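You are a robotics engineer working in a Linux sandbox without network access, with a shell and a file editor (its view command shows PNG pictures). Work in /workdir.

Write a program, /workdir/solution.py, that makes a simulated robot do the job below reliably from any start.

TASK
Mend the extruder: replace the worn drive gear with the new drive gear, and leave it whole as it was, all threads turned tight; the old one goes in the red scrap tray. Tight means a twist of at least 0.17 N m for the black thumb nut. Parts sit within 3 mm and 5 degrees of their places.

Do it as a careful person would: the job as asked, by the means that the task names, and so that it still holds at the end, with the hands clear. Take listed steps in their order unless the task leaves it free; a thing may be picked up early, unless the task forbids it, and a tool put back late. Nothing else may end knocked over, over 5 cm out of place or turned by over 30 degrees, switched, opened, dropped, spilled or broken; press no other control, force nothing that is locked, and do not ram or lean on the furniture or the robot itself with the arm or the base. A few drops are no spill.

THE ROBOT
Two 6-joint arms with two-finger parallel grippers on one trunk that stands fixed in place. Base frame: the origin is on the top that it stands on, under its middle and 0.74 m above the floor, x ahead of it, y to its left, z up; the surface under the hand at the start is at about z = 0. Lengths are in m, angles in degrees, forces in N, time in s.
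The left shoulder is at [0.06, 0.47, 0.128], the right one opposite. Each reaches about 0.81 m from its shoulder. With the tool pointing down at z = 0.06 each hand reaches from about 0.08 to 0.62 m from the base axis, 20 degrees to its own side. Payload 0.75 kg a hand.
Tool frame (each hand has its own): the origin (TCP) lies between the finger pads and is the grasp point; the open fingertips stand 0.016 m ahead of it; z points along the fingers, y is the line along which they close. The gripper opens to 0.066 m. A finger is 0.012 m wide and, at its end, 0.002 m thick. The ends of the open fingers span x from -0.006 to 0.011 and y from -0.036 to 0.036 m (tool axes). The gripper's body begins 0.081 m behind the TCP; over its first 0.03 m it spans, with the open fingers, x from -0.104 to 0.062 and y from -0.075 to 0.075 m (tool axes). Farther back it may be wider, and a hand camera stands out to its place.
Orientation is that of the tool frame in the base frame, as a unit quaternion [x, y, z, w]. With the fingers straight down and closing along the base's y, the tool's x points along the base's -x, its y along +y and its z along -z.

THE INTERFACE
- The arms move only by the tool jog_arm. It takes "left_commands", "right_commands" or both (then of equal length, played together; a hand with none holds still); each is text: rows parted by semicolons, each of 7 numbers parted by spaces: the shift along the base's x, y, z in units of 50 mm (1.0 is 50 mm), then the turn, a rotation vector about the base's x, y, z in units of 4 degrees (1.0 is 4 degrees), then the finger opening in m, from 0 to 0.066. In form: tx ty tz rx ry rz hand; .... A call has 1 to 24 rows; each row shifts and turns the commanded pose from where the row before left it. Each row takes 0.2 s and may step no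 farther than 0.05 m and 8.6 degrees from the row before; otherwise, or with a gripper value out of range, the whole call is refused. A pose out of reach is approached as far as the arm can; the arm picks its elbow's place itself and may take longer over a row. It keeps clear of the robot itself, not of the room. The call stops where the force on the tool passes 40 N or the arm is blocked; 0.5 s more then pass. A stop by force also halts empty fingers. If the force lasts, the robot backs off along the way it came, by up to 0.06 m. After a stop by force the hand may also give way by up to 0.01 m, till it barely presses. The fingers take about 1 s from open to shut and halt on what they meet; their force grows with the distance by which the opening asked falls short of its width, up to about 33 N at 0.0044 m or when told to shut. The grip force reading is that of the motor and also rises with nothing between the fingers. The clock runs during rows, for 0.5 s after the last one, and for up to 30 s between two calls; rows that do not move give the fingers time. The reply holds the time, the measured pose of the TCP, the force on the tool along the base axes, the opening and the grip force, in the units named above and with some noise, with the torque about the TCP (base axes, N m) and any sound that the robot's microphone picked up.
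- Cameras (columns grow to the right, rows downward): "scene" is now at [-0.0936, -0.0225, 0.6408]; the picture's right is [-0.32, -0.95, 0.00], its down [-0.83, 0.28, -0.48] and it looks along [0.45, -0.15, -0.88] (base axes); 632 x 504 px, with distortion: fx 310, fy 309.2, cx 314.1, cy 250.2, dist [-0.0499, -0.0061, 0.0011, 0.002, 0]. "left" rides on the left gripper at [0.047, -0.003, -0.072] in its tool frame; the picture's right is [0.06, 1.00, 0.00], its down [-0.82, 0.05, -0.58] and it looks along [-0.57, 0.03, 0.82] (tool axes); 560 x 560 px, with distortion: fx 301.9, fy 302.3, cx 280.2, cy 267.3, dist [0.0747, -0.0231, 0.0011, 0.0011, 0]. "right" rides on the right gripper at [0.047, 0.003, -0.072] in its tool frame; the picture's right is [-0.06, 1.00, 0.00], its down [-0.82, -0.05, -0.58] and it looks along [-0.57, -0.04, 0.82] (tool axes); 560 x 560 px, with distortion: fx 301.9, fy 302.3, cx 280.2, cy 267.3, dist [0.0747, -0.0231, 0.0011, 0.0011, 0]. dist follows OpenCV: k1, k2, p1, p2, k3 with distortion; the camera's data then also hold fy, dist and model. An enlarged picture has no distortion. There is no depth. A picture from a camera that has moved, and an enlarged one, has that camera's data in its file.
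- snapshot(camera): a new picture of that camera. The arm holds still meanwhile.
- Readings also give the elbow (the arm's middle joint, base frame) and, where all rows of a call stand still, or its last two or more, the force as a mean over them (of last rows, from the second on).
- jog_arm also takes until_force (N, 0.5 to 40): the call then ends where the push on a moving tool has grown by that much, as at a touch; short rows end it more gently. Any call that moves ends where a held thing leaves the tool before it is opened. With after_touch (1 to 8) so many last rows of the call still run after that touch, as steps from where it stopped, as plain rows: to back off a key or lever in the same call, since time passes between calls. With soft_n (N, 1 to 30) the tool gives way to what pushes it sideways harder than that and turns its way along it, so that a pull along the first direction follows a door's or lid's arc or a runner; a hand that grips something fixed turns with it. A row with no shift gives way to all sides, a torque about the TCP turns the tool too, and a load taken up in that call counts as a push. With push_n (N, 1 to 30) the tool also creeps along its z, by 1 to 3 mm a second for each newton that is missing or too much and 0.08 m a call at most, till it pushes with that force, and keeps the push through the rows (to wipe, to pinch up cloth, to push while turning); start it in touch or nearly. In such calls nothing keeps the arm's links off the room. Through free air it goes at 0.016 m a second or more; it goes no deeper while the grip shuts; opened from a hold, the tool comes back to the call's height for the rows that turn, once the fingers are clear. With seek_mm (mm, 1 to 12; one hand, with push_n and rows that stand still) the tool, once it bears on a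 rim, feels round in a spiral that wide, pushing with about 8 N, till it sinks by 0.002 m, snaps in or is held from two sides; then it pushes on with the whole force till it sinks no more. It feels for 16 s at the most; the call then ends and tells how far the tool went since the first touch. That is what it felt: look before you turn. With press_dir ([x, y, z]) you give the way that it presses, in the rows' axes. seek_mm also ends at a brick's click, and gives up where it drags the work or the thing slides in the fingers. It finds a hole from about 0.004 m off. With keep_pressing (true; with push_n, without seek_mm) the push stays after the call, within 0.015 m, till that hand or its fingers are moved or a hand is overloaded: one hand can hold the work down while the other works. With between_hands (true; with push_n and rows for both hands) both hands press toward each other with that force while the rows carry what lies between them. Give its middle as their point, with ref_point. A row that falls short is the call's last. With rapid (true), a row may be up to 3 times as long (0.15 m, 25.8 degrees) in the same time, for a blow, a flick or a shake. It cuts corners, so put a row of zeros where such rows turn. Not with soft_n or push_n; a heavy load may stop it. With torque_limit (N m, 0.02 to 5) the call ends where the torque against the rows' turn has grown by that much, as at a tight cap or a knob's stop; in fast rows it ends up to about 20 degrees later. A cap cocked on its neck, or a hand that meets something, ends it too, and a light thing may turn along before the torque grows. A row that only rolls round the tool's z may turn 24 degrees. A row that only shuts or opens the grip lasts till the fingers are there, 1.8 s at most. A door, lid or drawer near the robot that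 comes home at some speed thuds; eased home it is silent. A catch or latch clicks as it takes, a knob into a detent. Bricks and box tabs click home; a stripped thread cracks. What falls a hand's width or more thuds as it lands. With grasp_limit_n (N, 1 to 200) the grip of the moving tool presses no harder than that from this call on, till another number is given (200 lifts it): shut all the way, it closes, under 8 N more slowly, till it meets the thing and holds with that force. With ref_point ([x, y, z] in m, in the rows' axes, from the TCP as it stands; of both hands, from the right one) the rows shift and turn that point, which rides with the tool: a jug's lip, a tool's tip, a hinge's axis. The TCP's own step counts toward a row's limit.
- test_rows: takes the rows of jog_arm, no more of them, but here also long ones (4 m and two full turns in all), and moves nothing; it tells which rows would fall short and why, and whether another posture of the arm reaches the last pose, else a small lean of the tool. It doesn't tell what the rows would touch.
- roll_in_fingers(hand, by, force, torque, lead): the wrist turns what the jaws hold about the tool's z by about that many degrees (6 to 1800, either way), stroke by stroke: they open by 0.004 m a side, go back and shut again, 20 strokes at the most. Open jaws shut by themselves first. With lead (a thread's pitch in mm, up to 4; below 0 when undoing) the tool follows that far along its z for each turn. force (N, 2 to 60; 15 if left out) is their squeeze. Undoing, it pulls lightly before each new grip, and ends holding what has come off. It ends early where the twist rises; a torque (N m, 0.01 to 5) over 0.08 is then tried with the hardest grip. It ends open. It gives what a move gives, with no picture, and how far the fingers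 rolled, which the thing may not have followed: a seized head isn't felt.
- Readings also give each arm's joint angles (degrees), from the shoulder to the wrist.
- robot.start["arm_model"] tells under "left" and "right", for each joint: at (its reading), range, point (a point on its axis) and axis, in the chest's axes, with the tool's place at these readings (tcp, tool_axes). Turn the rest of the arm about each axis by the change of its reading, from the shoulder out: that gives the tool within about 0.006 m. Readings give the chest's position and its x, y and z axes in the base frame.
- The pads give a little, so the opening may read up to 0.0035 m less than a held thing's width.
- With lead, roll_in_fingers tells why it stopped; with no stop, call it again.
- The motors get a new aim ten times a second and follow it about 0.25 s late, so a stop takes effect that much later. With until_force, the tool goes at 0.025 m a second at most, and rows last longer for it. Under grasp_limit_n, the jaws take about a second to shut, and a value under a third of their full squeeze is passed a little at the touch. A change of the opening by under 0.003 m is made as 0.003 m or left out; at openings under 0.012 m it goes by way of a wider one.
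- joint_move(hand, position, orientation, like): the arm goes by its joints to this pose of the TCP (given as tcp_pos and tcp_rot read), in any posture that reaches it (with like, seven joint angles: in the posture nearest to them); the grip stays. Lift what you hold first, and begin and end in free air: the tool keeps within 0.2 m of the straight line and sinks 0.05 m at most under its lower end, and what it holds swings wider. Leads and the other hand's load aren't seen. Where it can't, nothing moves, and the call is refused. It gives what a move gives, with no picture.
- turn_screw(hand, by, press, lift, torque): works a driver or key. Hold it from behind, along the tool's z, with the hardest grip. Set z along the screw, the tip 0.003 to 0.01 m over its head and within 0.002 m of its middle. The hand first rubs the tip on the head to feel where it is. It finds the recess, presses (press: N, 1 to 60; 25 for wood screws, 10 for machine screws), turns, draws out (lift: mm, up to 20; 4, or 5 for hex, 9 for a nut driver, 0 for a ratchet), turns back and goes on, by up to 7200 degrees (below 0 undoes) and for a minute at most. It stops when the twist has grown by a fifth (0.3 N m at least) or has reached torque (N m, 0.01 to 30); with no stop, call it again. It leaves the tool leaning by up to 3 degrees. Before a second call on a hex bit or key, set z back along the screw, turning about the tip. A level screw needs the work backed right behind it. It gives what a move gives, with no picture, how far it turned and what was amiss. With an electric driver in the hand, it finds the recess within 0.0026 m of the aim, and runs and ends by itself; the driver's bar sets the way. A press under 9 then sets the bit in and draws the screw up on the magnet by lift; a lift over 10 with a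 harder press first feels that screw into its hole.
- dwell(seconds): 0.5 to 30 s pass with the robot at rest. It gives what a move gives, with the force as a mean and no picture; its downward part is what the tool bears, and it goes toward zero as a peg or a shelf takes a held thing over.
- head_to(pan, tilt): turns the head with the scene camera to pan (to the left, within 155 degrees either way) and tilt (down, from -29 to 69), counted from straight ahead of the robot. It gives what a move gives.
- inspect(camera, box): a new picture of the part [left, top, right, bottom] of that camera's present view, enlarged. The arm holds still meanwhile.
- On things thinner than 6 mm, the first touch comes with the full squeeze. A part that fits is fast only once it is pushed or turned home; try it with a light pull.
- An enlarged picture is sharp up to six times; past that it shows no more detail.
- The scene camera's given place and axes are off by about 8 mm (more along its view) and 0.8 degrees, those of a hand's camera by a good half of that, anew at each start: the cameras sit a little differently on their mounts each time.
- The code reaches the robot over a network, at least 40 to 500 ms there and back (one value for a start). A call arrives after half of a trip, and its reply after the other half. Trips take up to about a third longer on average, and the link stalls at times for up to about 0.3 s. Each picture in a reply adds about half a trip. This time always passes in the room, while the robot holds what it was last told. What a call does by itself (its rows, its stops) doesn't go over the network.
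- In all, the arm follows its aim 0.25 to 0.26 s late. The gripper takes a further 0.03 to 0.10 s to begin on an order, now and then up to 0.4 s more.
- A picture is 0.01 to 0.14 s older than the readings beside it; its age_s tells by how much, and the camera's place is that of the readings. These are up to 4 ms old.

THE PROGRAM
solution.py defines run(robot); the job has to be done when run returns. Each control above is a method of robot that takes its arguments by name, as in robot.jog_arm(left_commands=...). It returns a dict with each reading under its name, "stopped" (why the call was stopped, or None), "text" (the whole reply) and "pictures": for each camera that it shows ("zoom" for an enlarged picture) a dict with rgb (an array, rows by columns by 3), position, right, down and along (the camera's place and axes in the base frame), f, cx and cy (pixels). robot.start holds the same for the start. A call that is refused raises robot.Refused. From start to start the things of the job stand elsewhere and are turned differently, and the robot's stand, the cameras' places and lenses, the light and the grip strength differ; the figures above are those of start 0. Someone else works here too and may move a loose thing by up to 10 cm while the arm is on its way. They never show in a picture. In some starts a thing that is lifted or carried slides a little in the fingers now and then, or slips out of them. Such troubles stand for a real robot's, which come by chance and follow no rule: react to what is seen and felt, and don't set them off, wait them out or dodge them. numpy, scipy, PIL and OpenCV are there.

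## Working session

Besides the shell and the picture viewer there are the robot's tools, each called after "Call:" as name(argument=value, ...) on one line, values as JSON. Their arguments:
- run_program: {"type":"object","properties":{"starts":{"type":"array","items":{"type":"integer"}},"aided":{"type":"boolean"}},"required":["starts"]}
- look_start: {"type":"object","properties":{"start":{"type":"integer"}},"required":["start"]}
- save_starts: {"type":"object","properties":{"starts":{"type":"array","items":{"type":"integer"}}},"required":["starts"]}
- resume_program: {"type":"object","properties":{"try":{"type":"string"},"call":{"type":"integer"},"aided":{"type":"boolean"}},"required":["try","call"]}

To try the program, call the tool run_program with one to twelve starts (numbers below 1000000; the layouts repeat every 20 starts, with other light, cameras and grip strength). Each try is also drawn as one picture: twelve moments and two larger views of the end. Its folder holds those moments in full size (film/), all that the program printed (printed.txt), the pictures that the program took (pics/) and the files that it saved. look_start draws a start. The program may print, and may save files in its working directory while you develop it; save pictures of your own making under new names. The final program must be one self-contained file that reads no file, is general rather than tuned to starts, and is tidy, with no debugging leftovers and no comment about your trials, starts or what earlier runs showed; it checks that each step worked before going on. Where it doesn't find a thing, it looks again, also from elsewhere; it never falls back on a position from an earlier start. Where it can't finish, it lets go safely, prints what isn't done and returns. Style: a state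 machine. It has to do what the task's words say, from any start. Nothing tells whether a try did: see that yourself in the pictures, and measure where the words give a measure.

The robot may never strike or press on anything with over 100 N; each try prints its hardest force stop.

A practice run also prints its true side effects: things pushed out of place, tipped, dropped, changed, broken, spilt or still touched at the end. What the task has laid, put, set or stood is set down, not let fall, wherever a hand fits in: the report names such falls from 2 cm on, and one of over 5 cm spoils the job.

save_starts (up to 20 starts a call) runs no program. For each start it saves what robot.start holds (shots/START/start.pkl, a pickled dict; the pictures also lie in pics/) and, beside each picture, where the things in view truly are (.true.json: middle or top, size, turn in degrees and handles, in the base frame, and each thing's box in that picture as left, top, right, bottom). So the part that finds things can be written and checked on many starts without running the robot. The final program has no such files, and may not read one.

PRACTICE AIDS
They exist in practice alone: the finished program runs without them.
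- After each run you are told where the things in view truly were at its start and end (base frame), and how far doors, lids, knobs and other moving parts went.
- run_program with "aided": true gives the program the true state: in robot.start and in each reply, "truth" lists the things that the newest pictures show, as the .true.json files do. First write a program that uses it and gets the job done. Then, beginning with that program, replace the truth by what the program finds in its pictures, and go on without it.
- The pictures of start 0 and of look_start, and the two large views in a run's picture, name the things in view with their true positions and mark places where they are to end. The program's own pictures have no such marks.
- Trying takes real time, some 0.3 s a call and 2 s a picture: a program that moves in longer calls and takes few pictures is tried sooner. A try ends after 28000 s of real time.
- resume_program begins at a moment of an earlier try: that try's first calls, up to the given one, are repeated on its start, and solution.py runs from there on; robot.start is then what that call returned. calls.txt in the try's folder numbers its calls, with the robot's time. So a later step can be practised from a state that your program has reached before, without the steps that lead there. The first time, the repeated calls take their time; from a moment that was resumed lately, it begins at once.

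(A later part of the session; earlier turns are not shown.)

Call:
run_program(starts=[94,95,97,92,93,96,99,82], aided=true)

```text
start 94: the program ran to its end; ended at 896 s after 445 calls; force stops 0; side effects: none; picture: runs/064_start94/film.png
truly, at the start (base frame, m): extruder middle [0.18, 0.017, 0.051], turned -74.0 degrees; new drive gear middle [0.219, 0.234, 0.016], turned -80.0 degrees; extruder cover middle [0.18, 0.017, 0.084], turned -74.0 degrees; black thumb nut middle [0.187, -0.006, 0.096], turned -74.0 degrees; scrap top [0.229, -0.194, 0.004], turned -85.0 degrees; extruder leaflet middle [0.454, 0.067, 0.133], turned -77.0 degrees; blue parts tray middle [0.219, 0.234, 0.006], turned -80.0 degrees; red scrap tray middle [0.229, -0.194, 0.013], turned -85.0 degrees; teal refill coil middle [0.45, 0.42, 0.018], turned -172.0 degrees
truly, at the end (base frame, m): extruder middle [0.179, 0.01, 0.051], turned -77.0 degrees; new drive gear middle [0.179, 0.01, 0.068], turned 128.0 degrees; extruder cover middle [0.18, 0.009, 0.084], turned -77.0 degrees; black thumb nut middle [0.185, -0.014, 0.096], turned 36.0 degrees; worn drive gear middle [0.231, -0.194, 0.014], turned -83.0 degrees; scrap top [0.229, -0.194, 0.004], turned -85.0 degrees; blue parts tray middle [0.219, 0.234, 0.006], turned -80.0 degrees; red scrap tray middle [0.229, -0.194, 0.013], turned -85.0 degrees; teal refill coil middle [0.45, 0.42, 0.018], turned -172.0 degrees; extruder leaflet middle [0.454, 0.067, 0.133], turned -77.0 degrees
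189 dropped on purpose
190 the worn gear is missing
431 twist on the nut: 0.39 N m
445 the extruder is mended
445 calls 445 pics 95 cpu 86

start 95: the program ran to its end; ended at 763 s after 288 calls; force stops 0; side effects: none; picture: runs/064_start95/film.png
truly, at the start (base frame, m): extruder middle [0.241, -0.02, 0.051], turned -138.0 degrees; new drive gear middle [0.28, 0.188, 0.016], turned -86.0 degrees; extruder cover middle [0.241, -0.02, 0.084], turned -138.0 degrees; black thumb nut middle [0.224, -0.036, 0.096], turned -138.0 degrees; scrap top [0.291, -0.236, 0.004], turned -80.0 degrees; blue parts tray middle [0.28, 0.188, 0.006], turned -86.0 degrees; extruder leaflet middle [0.52, 0.007, 0.133], turned -85.0 degrees; red scrap tray middle [0.291, -0.236, 0.013], turned -80.0 degrees; teal refill coil middle [0.5, 0.37, 0.018], turned -172.0 degrees
truly, at the end (base frame, m): extruder middle [0.238, -0.022, 0.051], turned -134.0 degrees; new drive gear middle [0.28, 0.188, 0.016], turned -86.0 degrees; extruder cover middle [0.366, -0.358, 0.005], turned 180.0 degrees; black thumb nut middle [0.165, -0.177, 0.007], turned 86.0 degrees; worn drive gear middle [0.169, 0.113, 0.01], turned 26.0 degrees; scrap top [0.291, -0.236, 0.004], turned -80.0 degrees; red scrap tray middle [0.291, -0.236, 0.013], turned -80.0 degrees; blue parts tray middle [0.28, 0.188, 0.006], turned -86.0 degrees; teal refill coil middle [0.5, 0.37, 0.018], turned -172.0 degrees; extruder leaflet middle [0.52, 0.007, 0.133], turned -85.0 degrees
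146 dropped on purpose
147 the worn gear is missing
207 the red tray is not where it was
215 the red tray is not where it was
223 the red tray is not where it was
231 the red tray is not where it was
234 the left arm was stopped: stopped in row 20 (left hand): the held thing left the tool; the commanded pose is n
235 the worn gear is missing
266 the red tray is not where it was
274 the red tray is not where it was
288 not done: the new gear is not fitted, the cover is not fitted, the thumb nut is not fitted, the worn gear is n
288 calls 288 pics 93 cpu 278

start 97: the program ran to its end; ended at 635 s after 274 calls; force stops 0; side effects: none; picture: runs/064_start97/film.png
truly, at the start (base frame, m): extruder middle [0.241, 0.014, 0.051], turned -57.0 degrees; new drive gear middle [0.225, 0.215, 0.016], turned -66.0 degrees; extruder cover middle [0.241, 0.014, 0.084], turned -57.0 degrees; black thumb nut middle [0.254, -0.006, 0.096], turned -57.0 degrees; scrap top [0.225, -0.201, 0.004], turned -91.0 degrees; extruder leaflet middle [0.48, 0.096, 0.133], turned -86.0 degrees; red scrap tray middle [0.225, -0.201, 0.013], turned -91.0 degrees; blue parts tray middle [0.225, 0.215, 0.006], turned -66.0 degrees; teal refill coil middle [0.45, 0.42, 0.018], turned -172.0 degrees
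truly, at the end (base frame, m): extruder middle [0.241, 0.016, 0.051], turned -56.0 degrees; new drive gear middle [0.225, 0.215, 0.016], turned -66.0 degrees; extruder cover middle [0.034, 0.231, 0.005], turned -90.0 degrees; black thumb nut middle [0.097, 0.171, 0.007], turned 134.0 degrees; worn drive gear middle [0.137, 0.092, 0.011], turned -135.0 degrees; scrap top [0.225, -0.201, 0.004], turned -91.0 degrees; blue parts tray middle [0.225, 0.215, 0.006], turned -66.0 degrees; red scrap tray middle [0.225, -0.201, 0.013], turned -91.0 degrees; teal refill coil middle [0.45, 0.42, 0.018], turned -172.0 degrees; extruder leaflet middle [0.48, 0.096, 0.133], turned -86.0 degrees
184 dropped on purpose
185 the worn gear is missing
212 the red tray is not where it was
220 the red tray is not where it was
228 the red tray is not where it was
236 the red tray is not where it was
244 the red tray is not where it was
252 the red tray is not where it was
260 the red tray is not where it was
274 not done: the new gear is not fitted, the cover is not fitted, the thumb nut is not fitted, the worn gear is n
274 calls 274 pics 74 cpu 163

start 92: the program ran to its end; ended at 715 s after 295 calls; force stops 3, the hardest at 50 N; side effects: none; picture: runs/064_start92/film.png
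truly, at the start (base frame, m): extruder middle [0.168, 0.061, 0.051], turned -131.0 degrees; new drive gear middle [0.229, 0.224, 0.016], turned -88.0 degrees; extruder cover middle [0.168, 0.061, 0.084], turned -131.0 degrees; black thumb nut middle [0.152, 0.043, 0.096], turned -131.0 degrees; scrap top [0.222, -0.182, 0.004], turned -126.0 degrees; extruder leaflet middle [0.457, 0.062, 0.133], turned -77.0 degrees; red scrap tray middle [0.222, -0.182, 0.013], turned -126.0 degrees; blue parts tray middle [0.229, 0.224, 0.006], turned -88.0 degrees; teal refill coil middle [0.45, 0.42, 0.018], turned -172.0 degrees
truly, at the end (base frame, m): extruder middle [0.176, 0.055, 0.051], turned -136.0 degrees; new drive gear middle [0.229, 0.224, 0.016], turned -88.0 degrees; extruder cover middle [0.115, 0.214, 0.005], turned -135.0 degrees; black thumb nut middle [0.033, 0.175, 0.007], turned 80.0 degrees; worn drive gear middle [0.179, 0.041, 0.068], turned -155.0 degrees; scrap top [0.222, -0.182, 0.004], turned -126.0 degrees; blue parts tray middle [0.229, 0.224, 0.006], turned -88.0 degrees; red scrap tray middle [0.222, -0.182, 0.013], turned -126.0 degrees; teal refill coil middle [0.45, 0.42, 0.018], turned -172.0 degrees; extruder leaflet middle [0.457, 0.062, 0.133], turned -77.0 degrees
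184 dropped on purpose
185 the worn gear is missing
199 the left arm was stopped: stopped in row 7 (left hand): the force on the tool passed its limit at 50 N (the re
208 the left arm was stopped: stopped in row 8 (left hand): the force on the tool passed its limit at 47 N (the re
230 the fingers missed the worn gear
242 something is in the way of the left hand
262 the left arm was stopped: stopped in row 4 (left hand): the force on the tool passed its limit at 40 N (the re
274 something is in the way of the left hand
293 the fingers missed the worn gear
295 not done: the new gear is not fitted, the cover is not fitted, the thumb nut is not fitted, the worn gear is n
295 calls 295 pics 65 cpu 233

start 93: the program ran to its end; ended at 742 s after 264 calls; force stops 0; side effects: ex worn was dropped, not set down; picture: runs/064_start93/film.png
truly, at the start (base frame, m): extruder middle [0.332, -0.001, 0.051], turned -99.0 degrees; new drive gear middle [0.29, 0.156, 0.016], turned -87.0 degrees; extruder cover middle [0.332, -0.001, 0.084], turned -99.0 degrees; black thumb nut middle [0.329, -0.024, 0.096], turned -99.0 degrees; scrap top [0.284, -0.205, 0.004], turned -69.0 degrees; blue parts tray middle [0.29, 0.156, 0.006], turned -87.0 degrees; red scrap tray middle [0.284, -0.205, 0.013], turned -69.0 degrees; extruder leaflet middle [0.536, 0.04, 0.133], turned -85.0 degrees; teal refill coil middle [0.5, 0.42, 0.018], turned -172.0 degrees
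truly, at the end (base frame, m): extruder middle [0.333, -0.004, 0.051], turned -101.0 degrees; new drive gear middle [0.29, 0.159, 0.016], turned -88.0 degrees; extruder cover middle [0.35, -0.338, 0.005], turned -135.0 degrees; black thumb nut middle [0.148, -0.197, 0.007], turned 137.0 degrees; worn drive gear middle [0.277, 0.251, 0.011], turned -42.0 degrees; scrap top [0.284, -0.205, 0.004], turned -69.0 degrees; red scrap tray middle [0.284, -0.205, 0.013], turned -69.0 degrees; blue parts tray middle [0.29, 0.159, 0.006], turned -89.0 degrees; teal refill coil middle [0.5, 0.42, 0.018], turned -172.0 degrees; extruder leaflet middle [0.536, 0.04, 0.133], turned -85.0 degrees
147 dropped on purpose
148 the worn gear is missing
220 the red tray is not where it was
228 the left arm does not reach so far
236 the red tray is not where it was
244 the left arm does not reach so far
252 the left arm does not reach so far
260 the left arm does not reach so far
263 the left arm was stopped: stopped in row 16 (left hand): the held thing left the tool; the commanded pose is n
264 the worn gear is missing
264 not done: the new gear is not fitted, the cover is not fitted, the thumb nut is not fitted, the worn gear is n
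264 calls 264 pics 91 cpu 277

start 96: the program ran to its end; ended at 934 s after 459 calls; force stops 0; side effects: none; picture: runs/064_start96/film.png
truly, at the start (base frame, m): extruder middle [0.358, -0.067, 0.051], turned -103.0 degrees; new drive gear middle [0.355, 0.182, 0.016], turned -95.0 degrees; extruder cover middle [0.358, -0.067, 0.084], turned -103.0 degrees; black thumb nut middle [0.353, -0.091, 0.096], turned -103.0 degrees; scrap top [0.353, -0.242, 0.004], turned -79.0 degrees; extruder leaflet middle [0.561, 0.005, 0.133], turned -88.0 degrees; blue parts tray middle [0.355, 0.182, 0.006], turned -95.0 degrees; red scrap tray middle [0.353, -0.242, 0.013], turned -79.0 degrees; teal refill coil middle [0.55, 0.37, 0.018], turned -172.0 degrees
truly, at the end (base frame, m): extruder middle [0.357, -0.072, 0.051], turned -106.0 degrees; new drive gear middle [0.357, -0.072, 0.068], turned -77.0 degrees; extruder cover middle [0.356, -0.072, 0.084], turned -106.0 degrees; black thumb nut middle [0.35, -0.095, 0.096], turned -113.0 degrees; worn drive gear middle [0.356, -0.24, 0.015], turned 30.0 degrees; scrap top [0.354, -0.241, 0.004], turned -79.0 degrees; red scrap tray middle [0.354, -0.241, 0.013], turned -79.0 degrees; blue parts tray middle [0.355, 0.182, 0.006], turned -95.0 degrees; teal refill coil middle [0.55, 0.37, 0.018], turned -172.0 degrees
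161 dropped on purpose
162 the worn gear is missing
193 the red tray is not where it was
449 twist on the nut: 0.38 N m
459 the extruder is mended
459 calls 459 pics 101 cpu 98

start 99: the program ran to its end; ended at 1141 s after 514 calls; force stops 0; side effects: none; picture: runs/064_start99/film.png
truly, at the start (base frame, m): extruder middle [0.172, 0.021, 0.051], turned -98.0 degrees; new drive gear middle [0.254, 0.217, 0.016], turned -126.0 degrees; extruder cover middle [0.172, 0.021, 0.084], turned -98.0 degrees; black thumb nut middle [0.168, -0.003, 0.096], turned -98.0 degrees; scrap top [0.227, -0.196, 0.004], turned -74.0 degrees; extruder leaflet middle [0.487, -0.055, 0.133], turned -87.0 degrees; blue parts tray middle [0.254, 0.217, 0.006], turned -126.0 degrees; red scrap tray middle [0.227, -0.196, 0.013], turned -74.0 degrees; teal refill coil middle [0.45, 0.42, 0.018], turned -172.0 degrees
truly, at the end (base frame, m): extruder middle [0.172, 0.019, 0.051], turned -97.0 degrees; new drive gear middle [0.172, 0.019, 0.068], turned -78.0 degrees; extruder cover middle [0.172, 0.019, 0.084], turned -98.0 degrees; black thumb nut middle [0.169, -0.005, 0.096], turned 18.0 degrees; worn drive gear middle [0.225, -0.182, 0.015], turned 61.0 degrees; scrap top [0.228, -0.195, 0.004], turned -74.0 degrees; blue parts tray middle [0.254, 0.217, 0.006], turned -126.0 degrees; red scrap tray middle [0.228, -0.195, 0.013], turned -74.0 degrees; teal refill coil middle [0.45, 0.42, 0.018], turned -172.0 degrees; extruder leaflet middle [0.487, -0.055, 0.133], turned -87.0 degrees
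202 dropped on purpose
203 the worn gear is missing
244 the red tray is not where it was
499 twist on the nut: 0.39 N m
514 the extruder is mended
514 calls 514 pics 98 cpu 187

start 82: the program ran to its end; ended at 1573 s after 447 calls; force stops 0; side effects: ex worn was dropped, not set down; picture: runs/064_start82/film.png
truly, at the start (base frame, m): extruder middle [0.366, -0.007, 0.051], turned -63.0 degrees; new drive gear middle [0.348, 0.145, 0.016], turned -88.0 degrees; extruder cover middle [0.366, -0.007, 0.084], turned -63.0 degrees; black thumb nut middle [0.377, -0.028, 0.096], turned -63.0 degrees; worn drive gear middle [0.366, -0.007, 0.068], turned -63.0 degrees; scrap top [0.319, -0.178, 0.004], turned -84.0 degrees; red scrap tray middle [0.319, -0.178, 0.013], turned -84.0 degrees; blue parts tray middle [0.348, 0.145, 0.006], turned -88.0 degrees; extruder leaflet middle [0.581, -0.024, 0.133], turned -93.0 degrees; teal refill coil middle [0.55, 0.42, 0.018], turned -172.0 degrees
truly, at the end (base frame, m): extruder middle [0.359, -0.015, 0.051], turned -67.0 degrees; new drive gear middle [0.348, 0.145, 0.016], turned -88.0 degrees; extruder cover middle [0.177, -0.155, 0.005], turned -60.0 degrees; black thumb nut middle [0.216, -0.075, 0.007], turned -179.0 degrees; worn drive gear middle [0.396, 0.004, 0.024], turned 55.0 degrees; scrap top [0.319, -0.178, 0.004], turned -84.0 degrees; red scrap tray middle [0.319, -0.178, 0.013], turned -84.0 degrees; blue parts tray middle [0.348, 0.145, 0.006], turned -88.0 degrees; teal refill coil middle [0.55, 0.42, 0.018], turned -172.0 degrees; extruder leaflet middle [0.581, -0.024, 0.133], turned -93.0 degrees
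154 dropped on purpose
155 the worn gear is missing
244 something is in the way of the right hand
256 something is in the way of the right hand
268 something is in the way of the right hand
280 something is in the way of the right hand
288 the worn gear is missing
314 the left arm was stopped: stopped in row 1 (left hand): the held thing left the tool; the commanded pose is no
315 the worn gear is missing
381 the worn gear is not to be found
446 the worn gear is not to be found
447 not done: the new gear is not fitted, the cover is not fitted, the thumb nut is not fitted, the worn gear is n
447 calls 447 pics 205 cpu 989
```

```bash
cd /workdir && for s in 95 97 93; do echo == $s; grep  "identify\|LOST\|plan\|SETBACK\|shut\|==\|tray red\|held" runs/064_start$s/log.txt | awk '$1>=150' | grep -v "regroup\|survey" | cut -c1-150 | head -32; done
```

```text
== 95
 152   290  tray red True [ 284.1  -238.06    0.      9.85    0.  ] ([0.291, -0.236, 0.013], -80.0, 0)
 152   290 == search 
 157   304  tray red False [ 284.1  -238.06    0.      9.85    0.  ] ([0.291, -0.236, 0.013], -80.0, 0)
 158   304  identify worn gear 0.02 [162.98 -33.99  22.44  -0.32   0.25  -0.91] ([0.192, 0.105, 0.011], 178.0, 90)
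 159   304  identify worn gear 0.07 [219.55 -43.65  85.94  -0.52   0.19   0.83] ([0.192, 0.105, 0.011], 178.0, 90)
 160   304  identify worn gear 0.15 [237.07 -19.72  64.7    0.02  -0.02   1.  ] ([0.192, 0.105, 0.011], 178.0, 90)
 161   304  identify worn gear 0.02 [232.01 124.34  10.73   0.03   0.51  -0.86] ([0.192, 0.105, 0.011], 178.0, 90)
 163   369  tray red True [ 285.79 -239.72    0.      9.45    0.  ] ([0.291, -0.236, 0.013], -80.0, 0)
 164   369  identify worn gear 0.01 [292.86 121.31   7.92   0.03  -0.53  -0.85] ([0.192, 0.105, 0.011], 178.0, 90)
 165   369  identify worn gear 0.01 [ 214.76 -205.27    9.36    0.92    0.11    0.37] ([0.192, 0.105, 0.011], 178.0, 90)
 166   369  identify worn gear 0.23 [245.08 -34.48  60.34  -0.63   0.61   0.48] ([0.192, 0.105, 0.011], 178.0, 90)
 167   369  identify worn gear 0.04 [ 224.98 -250.26   12.86    0.      0.49    0.87] ([0.192, 0.105, 0.011], 178.0, 90)
 169   411  tray red False [ 285.79 -239.72    0.      9.45    0.  ] ([0.291, -0.236, 0.013], -80.0, 0)
 170   411  identify worn gear 0.02 [283.39 -30.86  21.35  -0.02   0.01  -1.  ] ([0.192, 0.105, 0.011], 178.0, 90)
 171   411  identify worn gear 0.27 [241.35 -19.73  96.26   0.3   -0.41   0.86] ([0.192, 0.105, 0.011], 178.0, 90)
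 172   411  identify worn gear 0.20 [244.14 -17.29  88.44  -0.1   -0.49   0.87] ([0.192, 0.105, 0.011], 178.0, 90)
 173   411  identify worn gear 0.03 [317.62 134.4   18.43   0.19   0.52  -0.83] ([0.192, 0.105, 0.011], 178.0, 90)
 175   466  tray red False [ 285.79 -239.72    0.      9.45    0.  ] ([0.291, -0.236, 0.013], -80.0, 0)
 176   466  identify worn gear 0.16 [245.77 -65.85  66.2    0.43  -0.41  -0.81] ([0.192, 0.105, 0.011], 178.0, 90)
 177   466  identify worn gear 0.05 [ 325.49 -181.     15.87    0.39    0.29   -0.87] ([0.192, 0.105, 0.011], 178.0, 90)
 178   466  identify worn gear 0.04 [249.73 -88.3   24.83  -0.25   0.33  -0.91] ([0.192, 0.105, 0.011], 178.0, 90)
 179   466  identify worn gear 0.01 [269.45 -79.25  22.04  -0.15   0.42  -0.89] ([0.192, 0.105, 0.011], 178.0, 90)
 181   491  tray red False [ 285.79 -239.72    0.      9.45    0.  ] ([0.291, -0.236, 0.013], -80.0, 0)
 182   491  identify worn gear 0.69 [186.92 104.98   7.12  -0.04  -1.     0.  ] ([0.192, 0.105, 0.011], 178.0, 90)
 182   491 == pick_up 
 182   491  plan left [190.42 104.87  19.12] [-0. -0. -1.] [ 70.33  17.26 109.1    0.09  53.57  68.21]
 199   534  identify worn gear 0.55 [185.1  111.61  11.94  -0.06  -1.     0.02] ([0.192, 0.105, 0.011], 178.0, 90)
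 202   549  shut worn gear 19.80 [ 3.95 10.   11.97] [ 67.81  14.75 111.32   6.29  51.44  66.6 ]
 204   551  held True [ 3.94 10.01 11.82] [ 0.   -1.    0.01] w 19.80
 204   551 == scrap worn gear
 207   560  tray red False [ 285.79 -239.72    0.      9.45    0.  ] ([0.291, -0.236, 0.013], -80.0, 0)
 207   560 SETBACK the red tray is not where it was
== 97
 172   332  shut worn gear 20.40 [ 4.56  0.02 25.66] [ 69.89  36.08  63.76  -0.21  79.38 -23.49]
 180   344  held True [ 4.02 -0.03 25.77] [-0.04  0.   -1.  ] w 20.40
 181   344 == scrap worn gear
 184   351 SETBACK dropped on purpose
 185   353 LOST worn gear [239.37  25.37 127.19  98.16  20.74] ([0.297, 0.167, 0.011], -75.0, 90)
 189   358  tray red True [ 222.73 -194.57    0.     88.71    0.  ] ([0.225, -0.201, 0.013], -91.0, 0)
 189   358 == search 
 193   371  tray red False [ 222.73 -194.57    0.     88.71    0.  ] ([0.225, -0.201, 0.013], -91.0, 0)
 194   371  identify worn gear 0.18 [234.24  34.24  66.89  -0.    -0.01   1.  ] ([0.297, 0.167, 0.011], -75.0, 90)
 195   371  identify worn gear 0.09 [ 256.08 -131.85    8.2    -0.      0.6    -0.8 ] ([0.297, 0.167, 0.011], -75.0, 90)
 196   371  identify worn gear 0.01 [198.78   9.37  14.13  -0.1   -0.36  -0.93] ([0.297, 0.167, 0.011], -75.0, 90)
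 197   371  identify worn gear 0.28 [230.84   1.48  84.17  -0.8   -0.55   0.22] ([0.297, 0.167, 0.011], -75.0, 90)
 199   443  tray red False [ 222.73 -194.57    0.     88.71    0.  ] ([0.225, -0.201, 0.013], -91.0, 0)
 200   443  identify worn gear 0.02 [234.95 164.79  13.48  -0.01  -0.06  -1.  ] ([0.297, 0.167, 0.011], -75.0, 90)
 201   443  identify worn gear 0.53 [296.98 173.09  13.41  -0.96  -0.27   0.  ] ([0.297, 0.167, 0.011], -75.0, 90)
 201   443 == pick_up 
 201   443  plan left [297.69 170.75  25.67] [ 0.02 -0.09 -1.  ] [ 49.3   14.25 112.87   5.33  50.06 -29.93]
 206   466  identify worn gear 0.50 [298.01 172.22  13.21  -0.97  -0.26   0.02] ([0.297, 0.167, 0.011], -75.0, 90)
 207   477  shut worn gear 19.60 [ 0.63 10.    9.53] [ 48.88  14.76 112.75   6.18  50.44 -31.31]
 209   479  held True [ 1.08  9.98 10.33] [-0.   -1.   -0.01] w 19.60
 209   479 == scrap worn gear
 212   491  tray red False [ 222.73 -194.57    0.     88.71    0.  ] ([0.225, -0.201, 0.013], -91.0, 0)
 212   491 SETBACK the red tray is not where it was
 218   500  tray red True [ 224.96 -194.53    0.     88.76    0.  ] ([0.225, -0.201, 0.013], -91.0, 0)
 218   500 == scrap worn gear
 220   508  tray red False [ 224.96 -194.53    0.     88.76    0.  ] ([0.225, -0.201, 0.013], -91.0, 0)
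 220   508 SETBACK the red tray is not where it was
 226   517  tray red True [ 226.83 -194.85    0.     89.25    0.  ] ([0.225, -0.201, 0.013], -91.0, 0)
 226   517 == scrap worn gear
 228   525  tray red False [ 226.83 -194.85    0.     89.25    0.  ] ([0.225, -0.201, 0.013], -91.0, 0)
 228   525 SETBACK the red tray is not where it was
 234   535  tray red True [ 224.08 -194.31    0.     88.66    0.  ] ([0.225, -0.201, 0.013], -91.0, 0)
== 93
 152   333  tray red True [ 276.24 -199.4     0.     20.92    0.  ] ([0.284, -0.205, 0.013], -69.0, 0)
 152   333 == search 
 167   378  tray red False [ 276.24 -199.4     0.     20.92    0.  ] ([0.284, -0.205, 0.013], -69.0, 0)
 168   378  identify worn gear 0.02 [360.57  58.52  32.06   0.45  -0.14  -0.88] ([0.254, 0.087, 0.011], -89.0, 90)
 169   378  identify worn gear 0.02 [277.89  34.13  16.93   0.    -0.03  -1.  ] ([0.254, 0.087, 0.011], -89.0, 90)
 170   378  identify worn gear 0.22 [333.62   2.46  71.12  -0.74   0.54   0.41] ([0.254, 0.087, 0.011], -89.0, 90)
 171   378  identify worn gear 0.08 [295.3   49.71  21.43   0.04  -0.07  -1.  ] ([0.254, 0.087, 0.011], -89.0, 90)
 174   440  tray red False [ 276.24 -199.4     0.     20.92    0.  ] ([0.284, -0.205, 0.013], -69.0, 0)
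 175   440  identify worn gear 0.03 [ 318.75 -148.01   14.93   -0.89   -0.45    0.04] ([0.254, 0.087, 0.011], -89.0, 90)
 176   440  identify worn gear 0.11 [350.   -81.47  15.2    0.31   0.41  -0.86] ([0.254, 0.087, 0.011], -89.0, 90)
 177   440  identify worn gear 0.03 [ 343.72 -213.44   16.38   -0.94   -0.32   -0.07] ([0.254, 0.087, 0.011], -89.0, 90)
 178   440  identify worn gear 0.03 [ 247.5  -147.29   13.25    0.45   -0.89   -0.04] ([0.254, 0.087, 0.011], -89.0, 90)
 181   468  tray red False [ 276.24 -199.4     0.     20.92    0.  ] ([0.284, -0.205, 0.013], -69.0, 0)
 182   468  identify worn gear 0.02 [359.06  45.33  12.23   0.01  -0.07  -1.  ] ([0.254, 0.087, 0.011], -89.0, 90)
 183   468  identify worn gear 0.11 [328.48   4.91  67.97  -0.03   0.45   0.89] ([0.254, 0.087, 0.011], -89.0, 90)
 184   468  identify worn gear 0.04 [ 240.69 -152.77   16.32   -0.4    -0.3    -0.87] ([0.254, 0.087, 0.011], -89.0, 90)
 185   468  identify worn gear 0.14 [326.39  18.33  87.37   0.41   0.24   0.88] ([0.254, 0.087, 0.011], -89.0, 90)
 188   523  tray red False [ 276.24 -199.4     0.     20.92    0.  ] ([0.284, -0.205, 0.013], -69.0, 0)
 189   523  identify worn gear 0.02 [279.64 143.87  23.79   0.15   0.52  -0.84] ([0.254, 0.087, 0.011], -89.0, 90)
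 190   523  identify worn gear 0 False ([0.254, 0.087, 0.011], -89.0, 90)
 191   523  identify worn gear 0.01 [315.27  86.53  11.63   0.21   0.52  -0.83] ([0.254, 0.087, 0.011], -89.0, 90)
 192   523  identify worn gear 0.10 [263.87 -69.48  12.89   0.25   0.53  -0.81] ([0.254, 0.087, 0.011], -89.0, 90)
 194   546  tray red False [ 276.24 -199.4     0.     20.92    0.  ] ([0.284, -0.205, 0.013], -69.0, 0)
 195   546  identify worn gear 0.03 [323.99 -29.48  21.27   0.35  -0.38   0.86] ([0.254, 0.087, 0.011], -89.0, 90)
 196   546  identify worn gear 0.10 [322.08 -48.51  69.78  -0.31   0.41  -0.86] ([0.254, 0.087, 0.011], -89.0, 90)
 197   546  identify worn gear 0.02 [ 436.56 -167.78   17.31    0.36   -0.23   -0.9 ] ([0.254, 0.087, 0.011], -89.0, 90)
 198   546  identify worn gear 0.09 [320.88   8.71  71.78   0.64  -0.67   0.37] ([0.254, 0.087, 0.011], -89.0, 90)
 200   581  tray red False [ 276.24 -199.4     0.     20.92    0.  ] ([0.284, -0.205, 0.013], -69.0, 0)
 201   581  identify worn gear 0.14 [310.22  -0.06  32.95  -0.82   0.58  -0.01] ([0.254, 0.087, 0.011], -89.0, 90)
 202   581  identify worn gear 0.56 [245.3   78.93  15.6    1.    -0.05   0.07] ([0.254, 0.087, 0.011], -89.0, 90)
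 202   581 == pick_up 
 202   581  plan left [244.33  75.48  27.57] [ 0.07 -0.   -1.  ] [ 64.83  23.28  97.88  -3.1   58.69 -22.96]
```

```bash
cd /workdir; ls; wc -l src/*.py; cp -r src src_v8; cat mk.sh
```

```text
an1.py
an10.py
an11.py
an12.py
an13.py
an14.py
an15.py
an16.py
an17.py
an2.py
an3.py
an4.py
an5.py
an6.py
an7.py
an8.py
an9.py
brief.sh
calib.py
ctl.py
ctl_old.py
dev.py
devlib.py
devrun.py
ed.py
exp.py
exp1.py
job0.py
kin.py
link.py
load.py
mk.sh
models.py
mont.py
pics
plot.py
runs
shots
solution.py
src
src_v1
src_v2
src_v3
src_v4
src_v5
src_v6
src_v7
start0
t1.py
t10.py
t11.py
t12.py
t13.py
t14.py
t15.py
t16.py
t17.py
t18.py
t19.py
t2.py
t20.py
t21.py
t22.py
t23.py
t24.py
t25.py
t26.py
t27.py
t3.py
t4.py
t5.py
t6.py
t7.py
t8.py
t9.py
tmp
vis.py
wg.py
  121 src/a_geometry.py
  365 src/b_vision.py
  227 src/c_things.py
  286 src/d_arm.py
  906 src/e_job.py
 1905 total
# usage: sh mk.sh final | sh mk.sh 'RESUME=(27,100);MAXSET=1'
cd /workdir
cat src/[a-z]_*.py > solution.py
if [ "$1" != final ]; then cat devrun.py >> solution.py; echo "$1" >> solution.py; fi
python3 -c "import solution"
```

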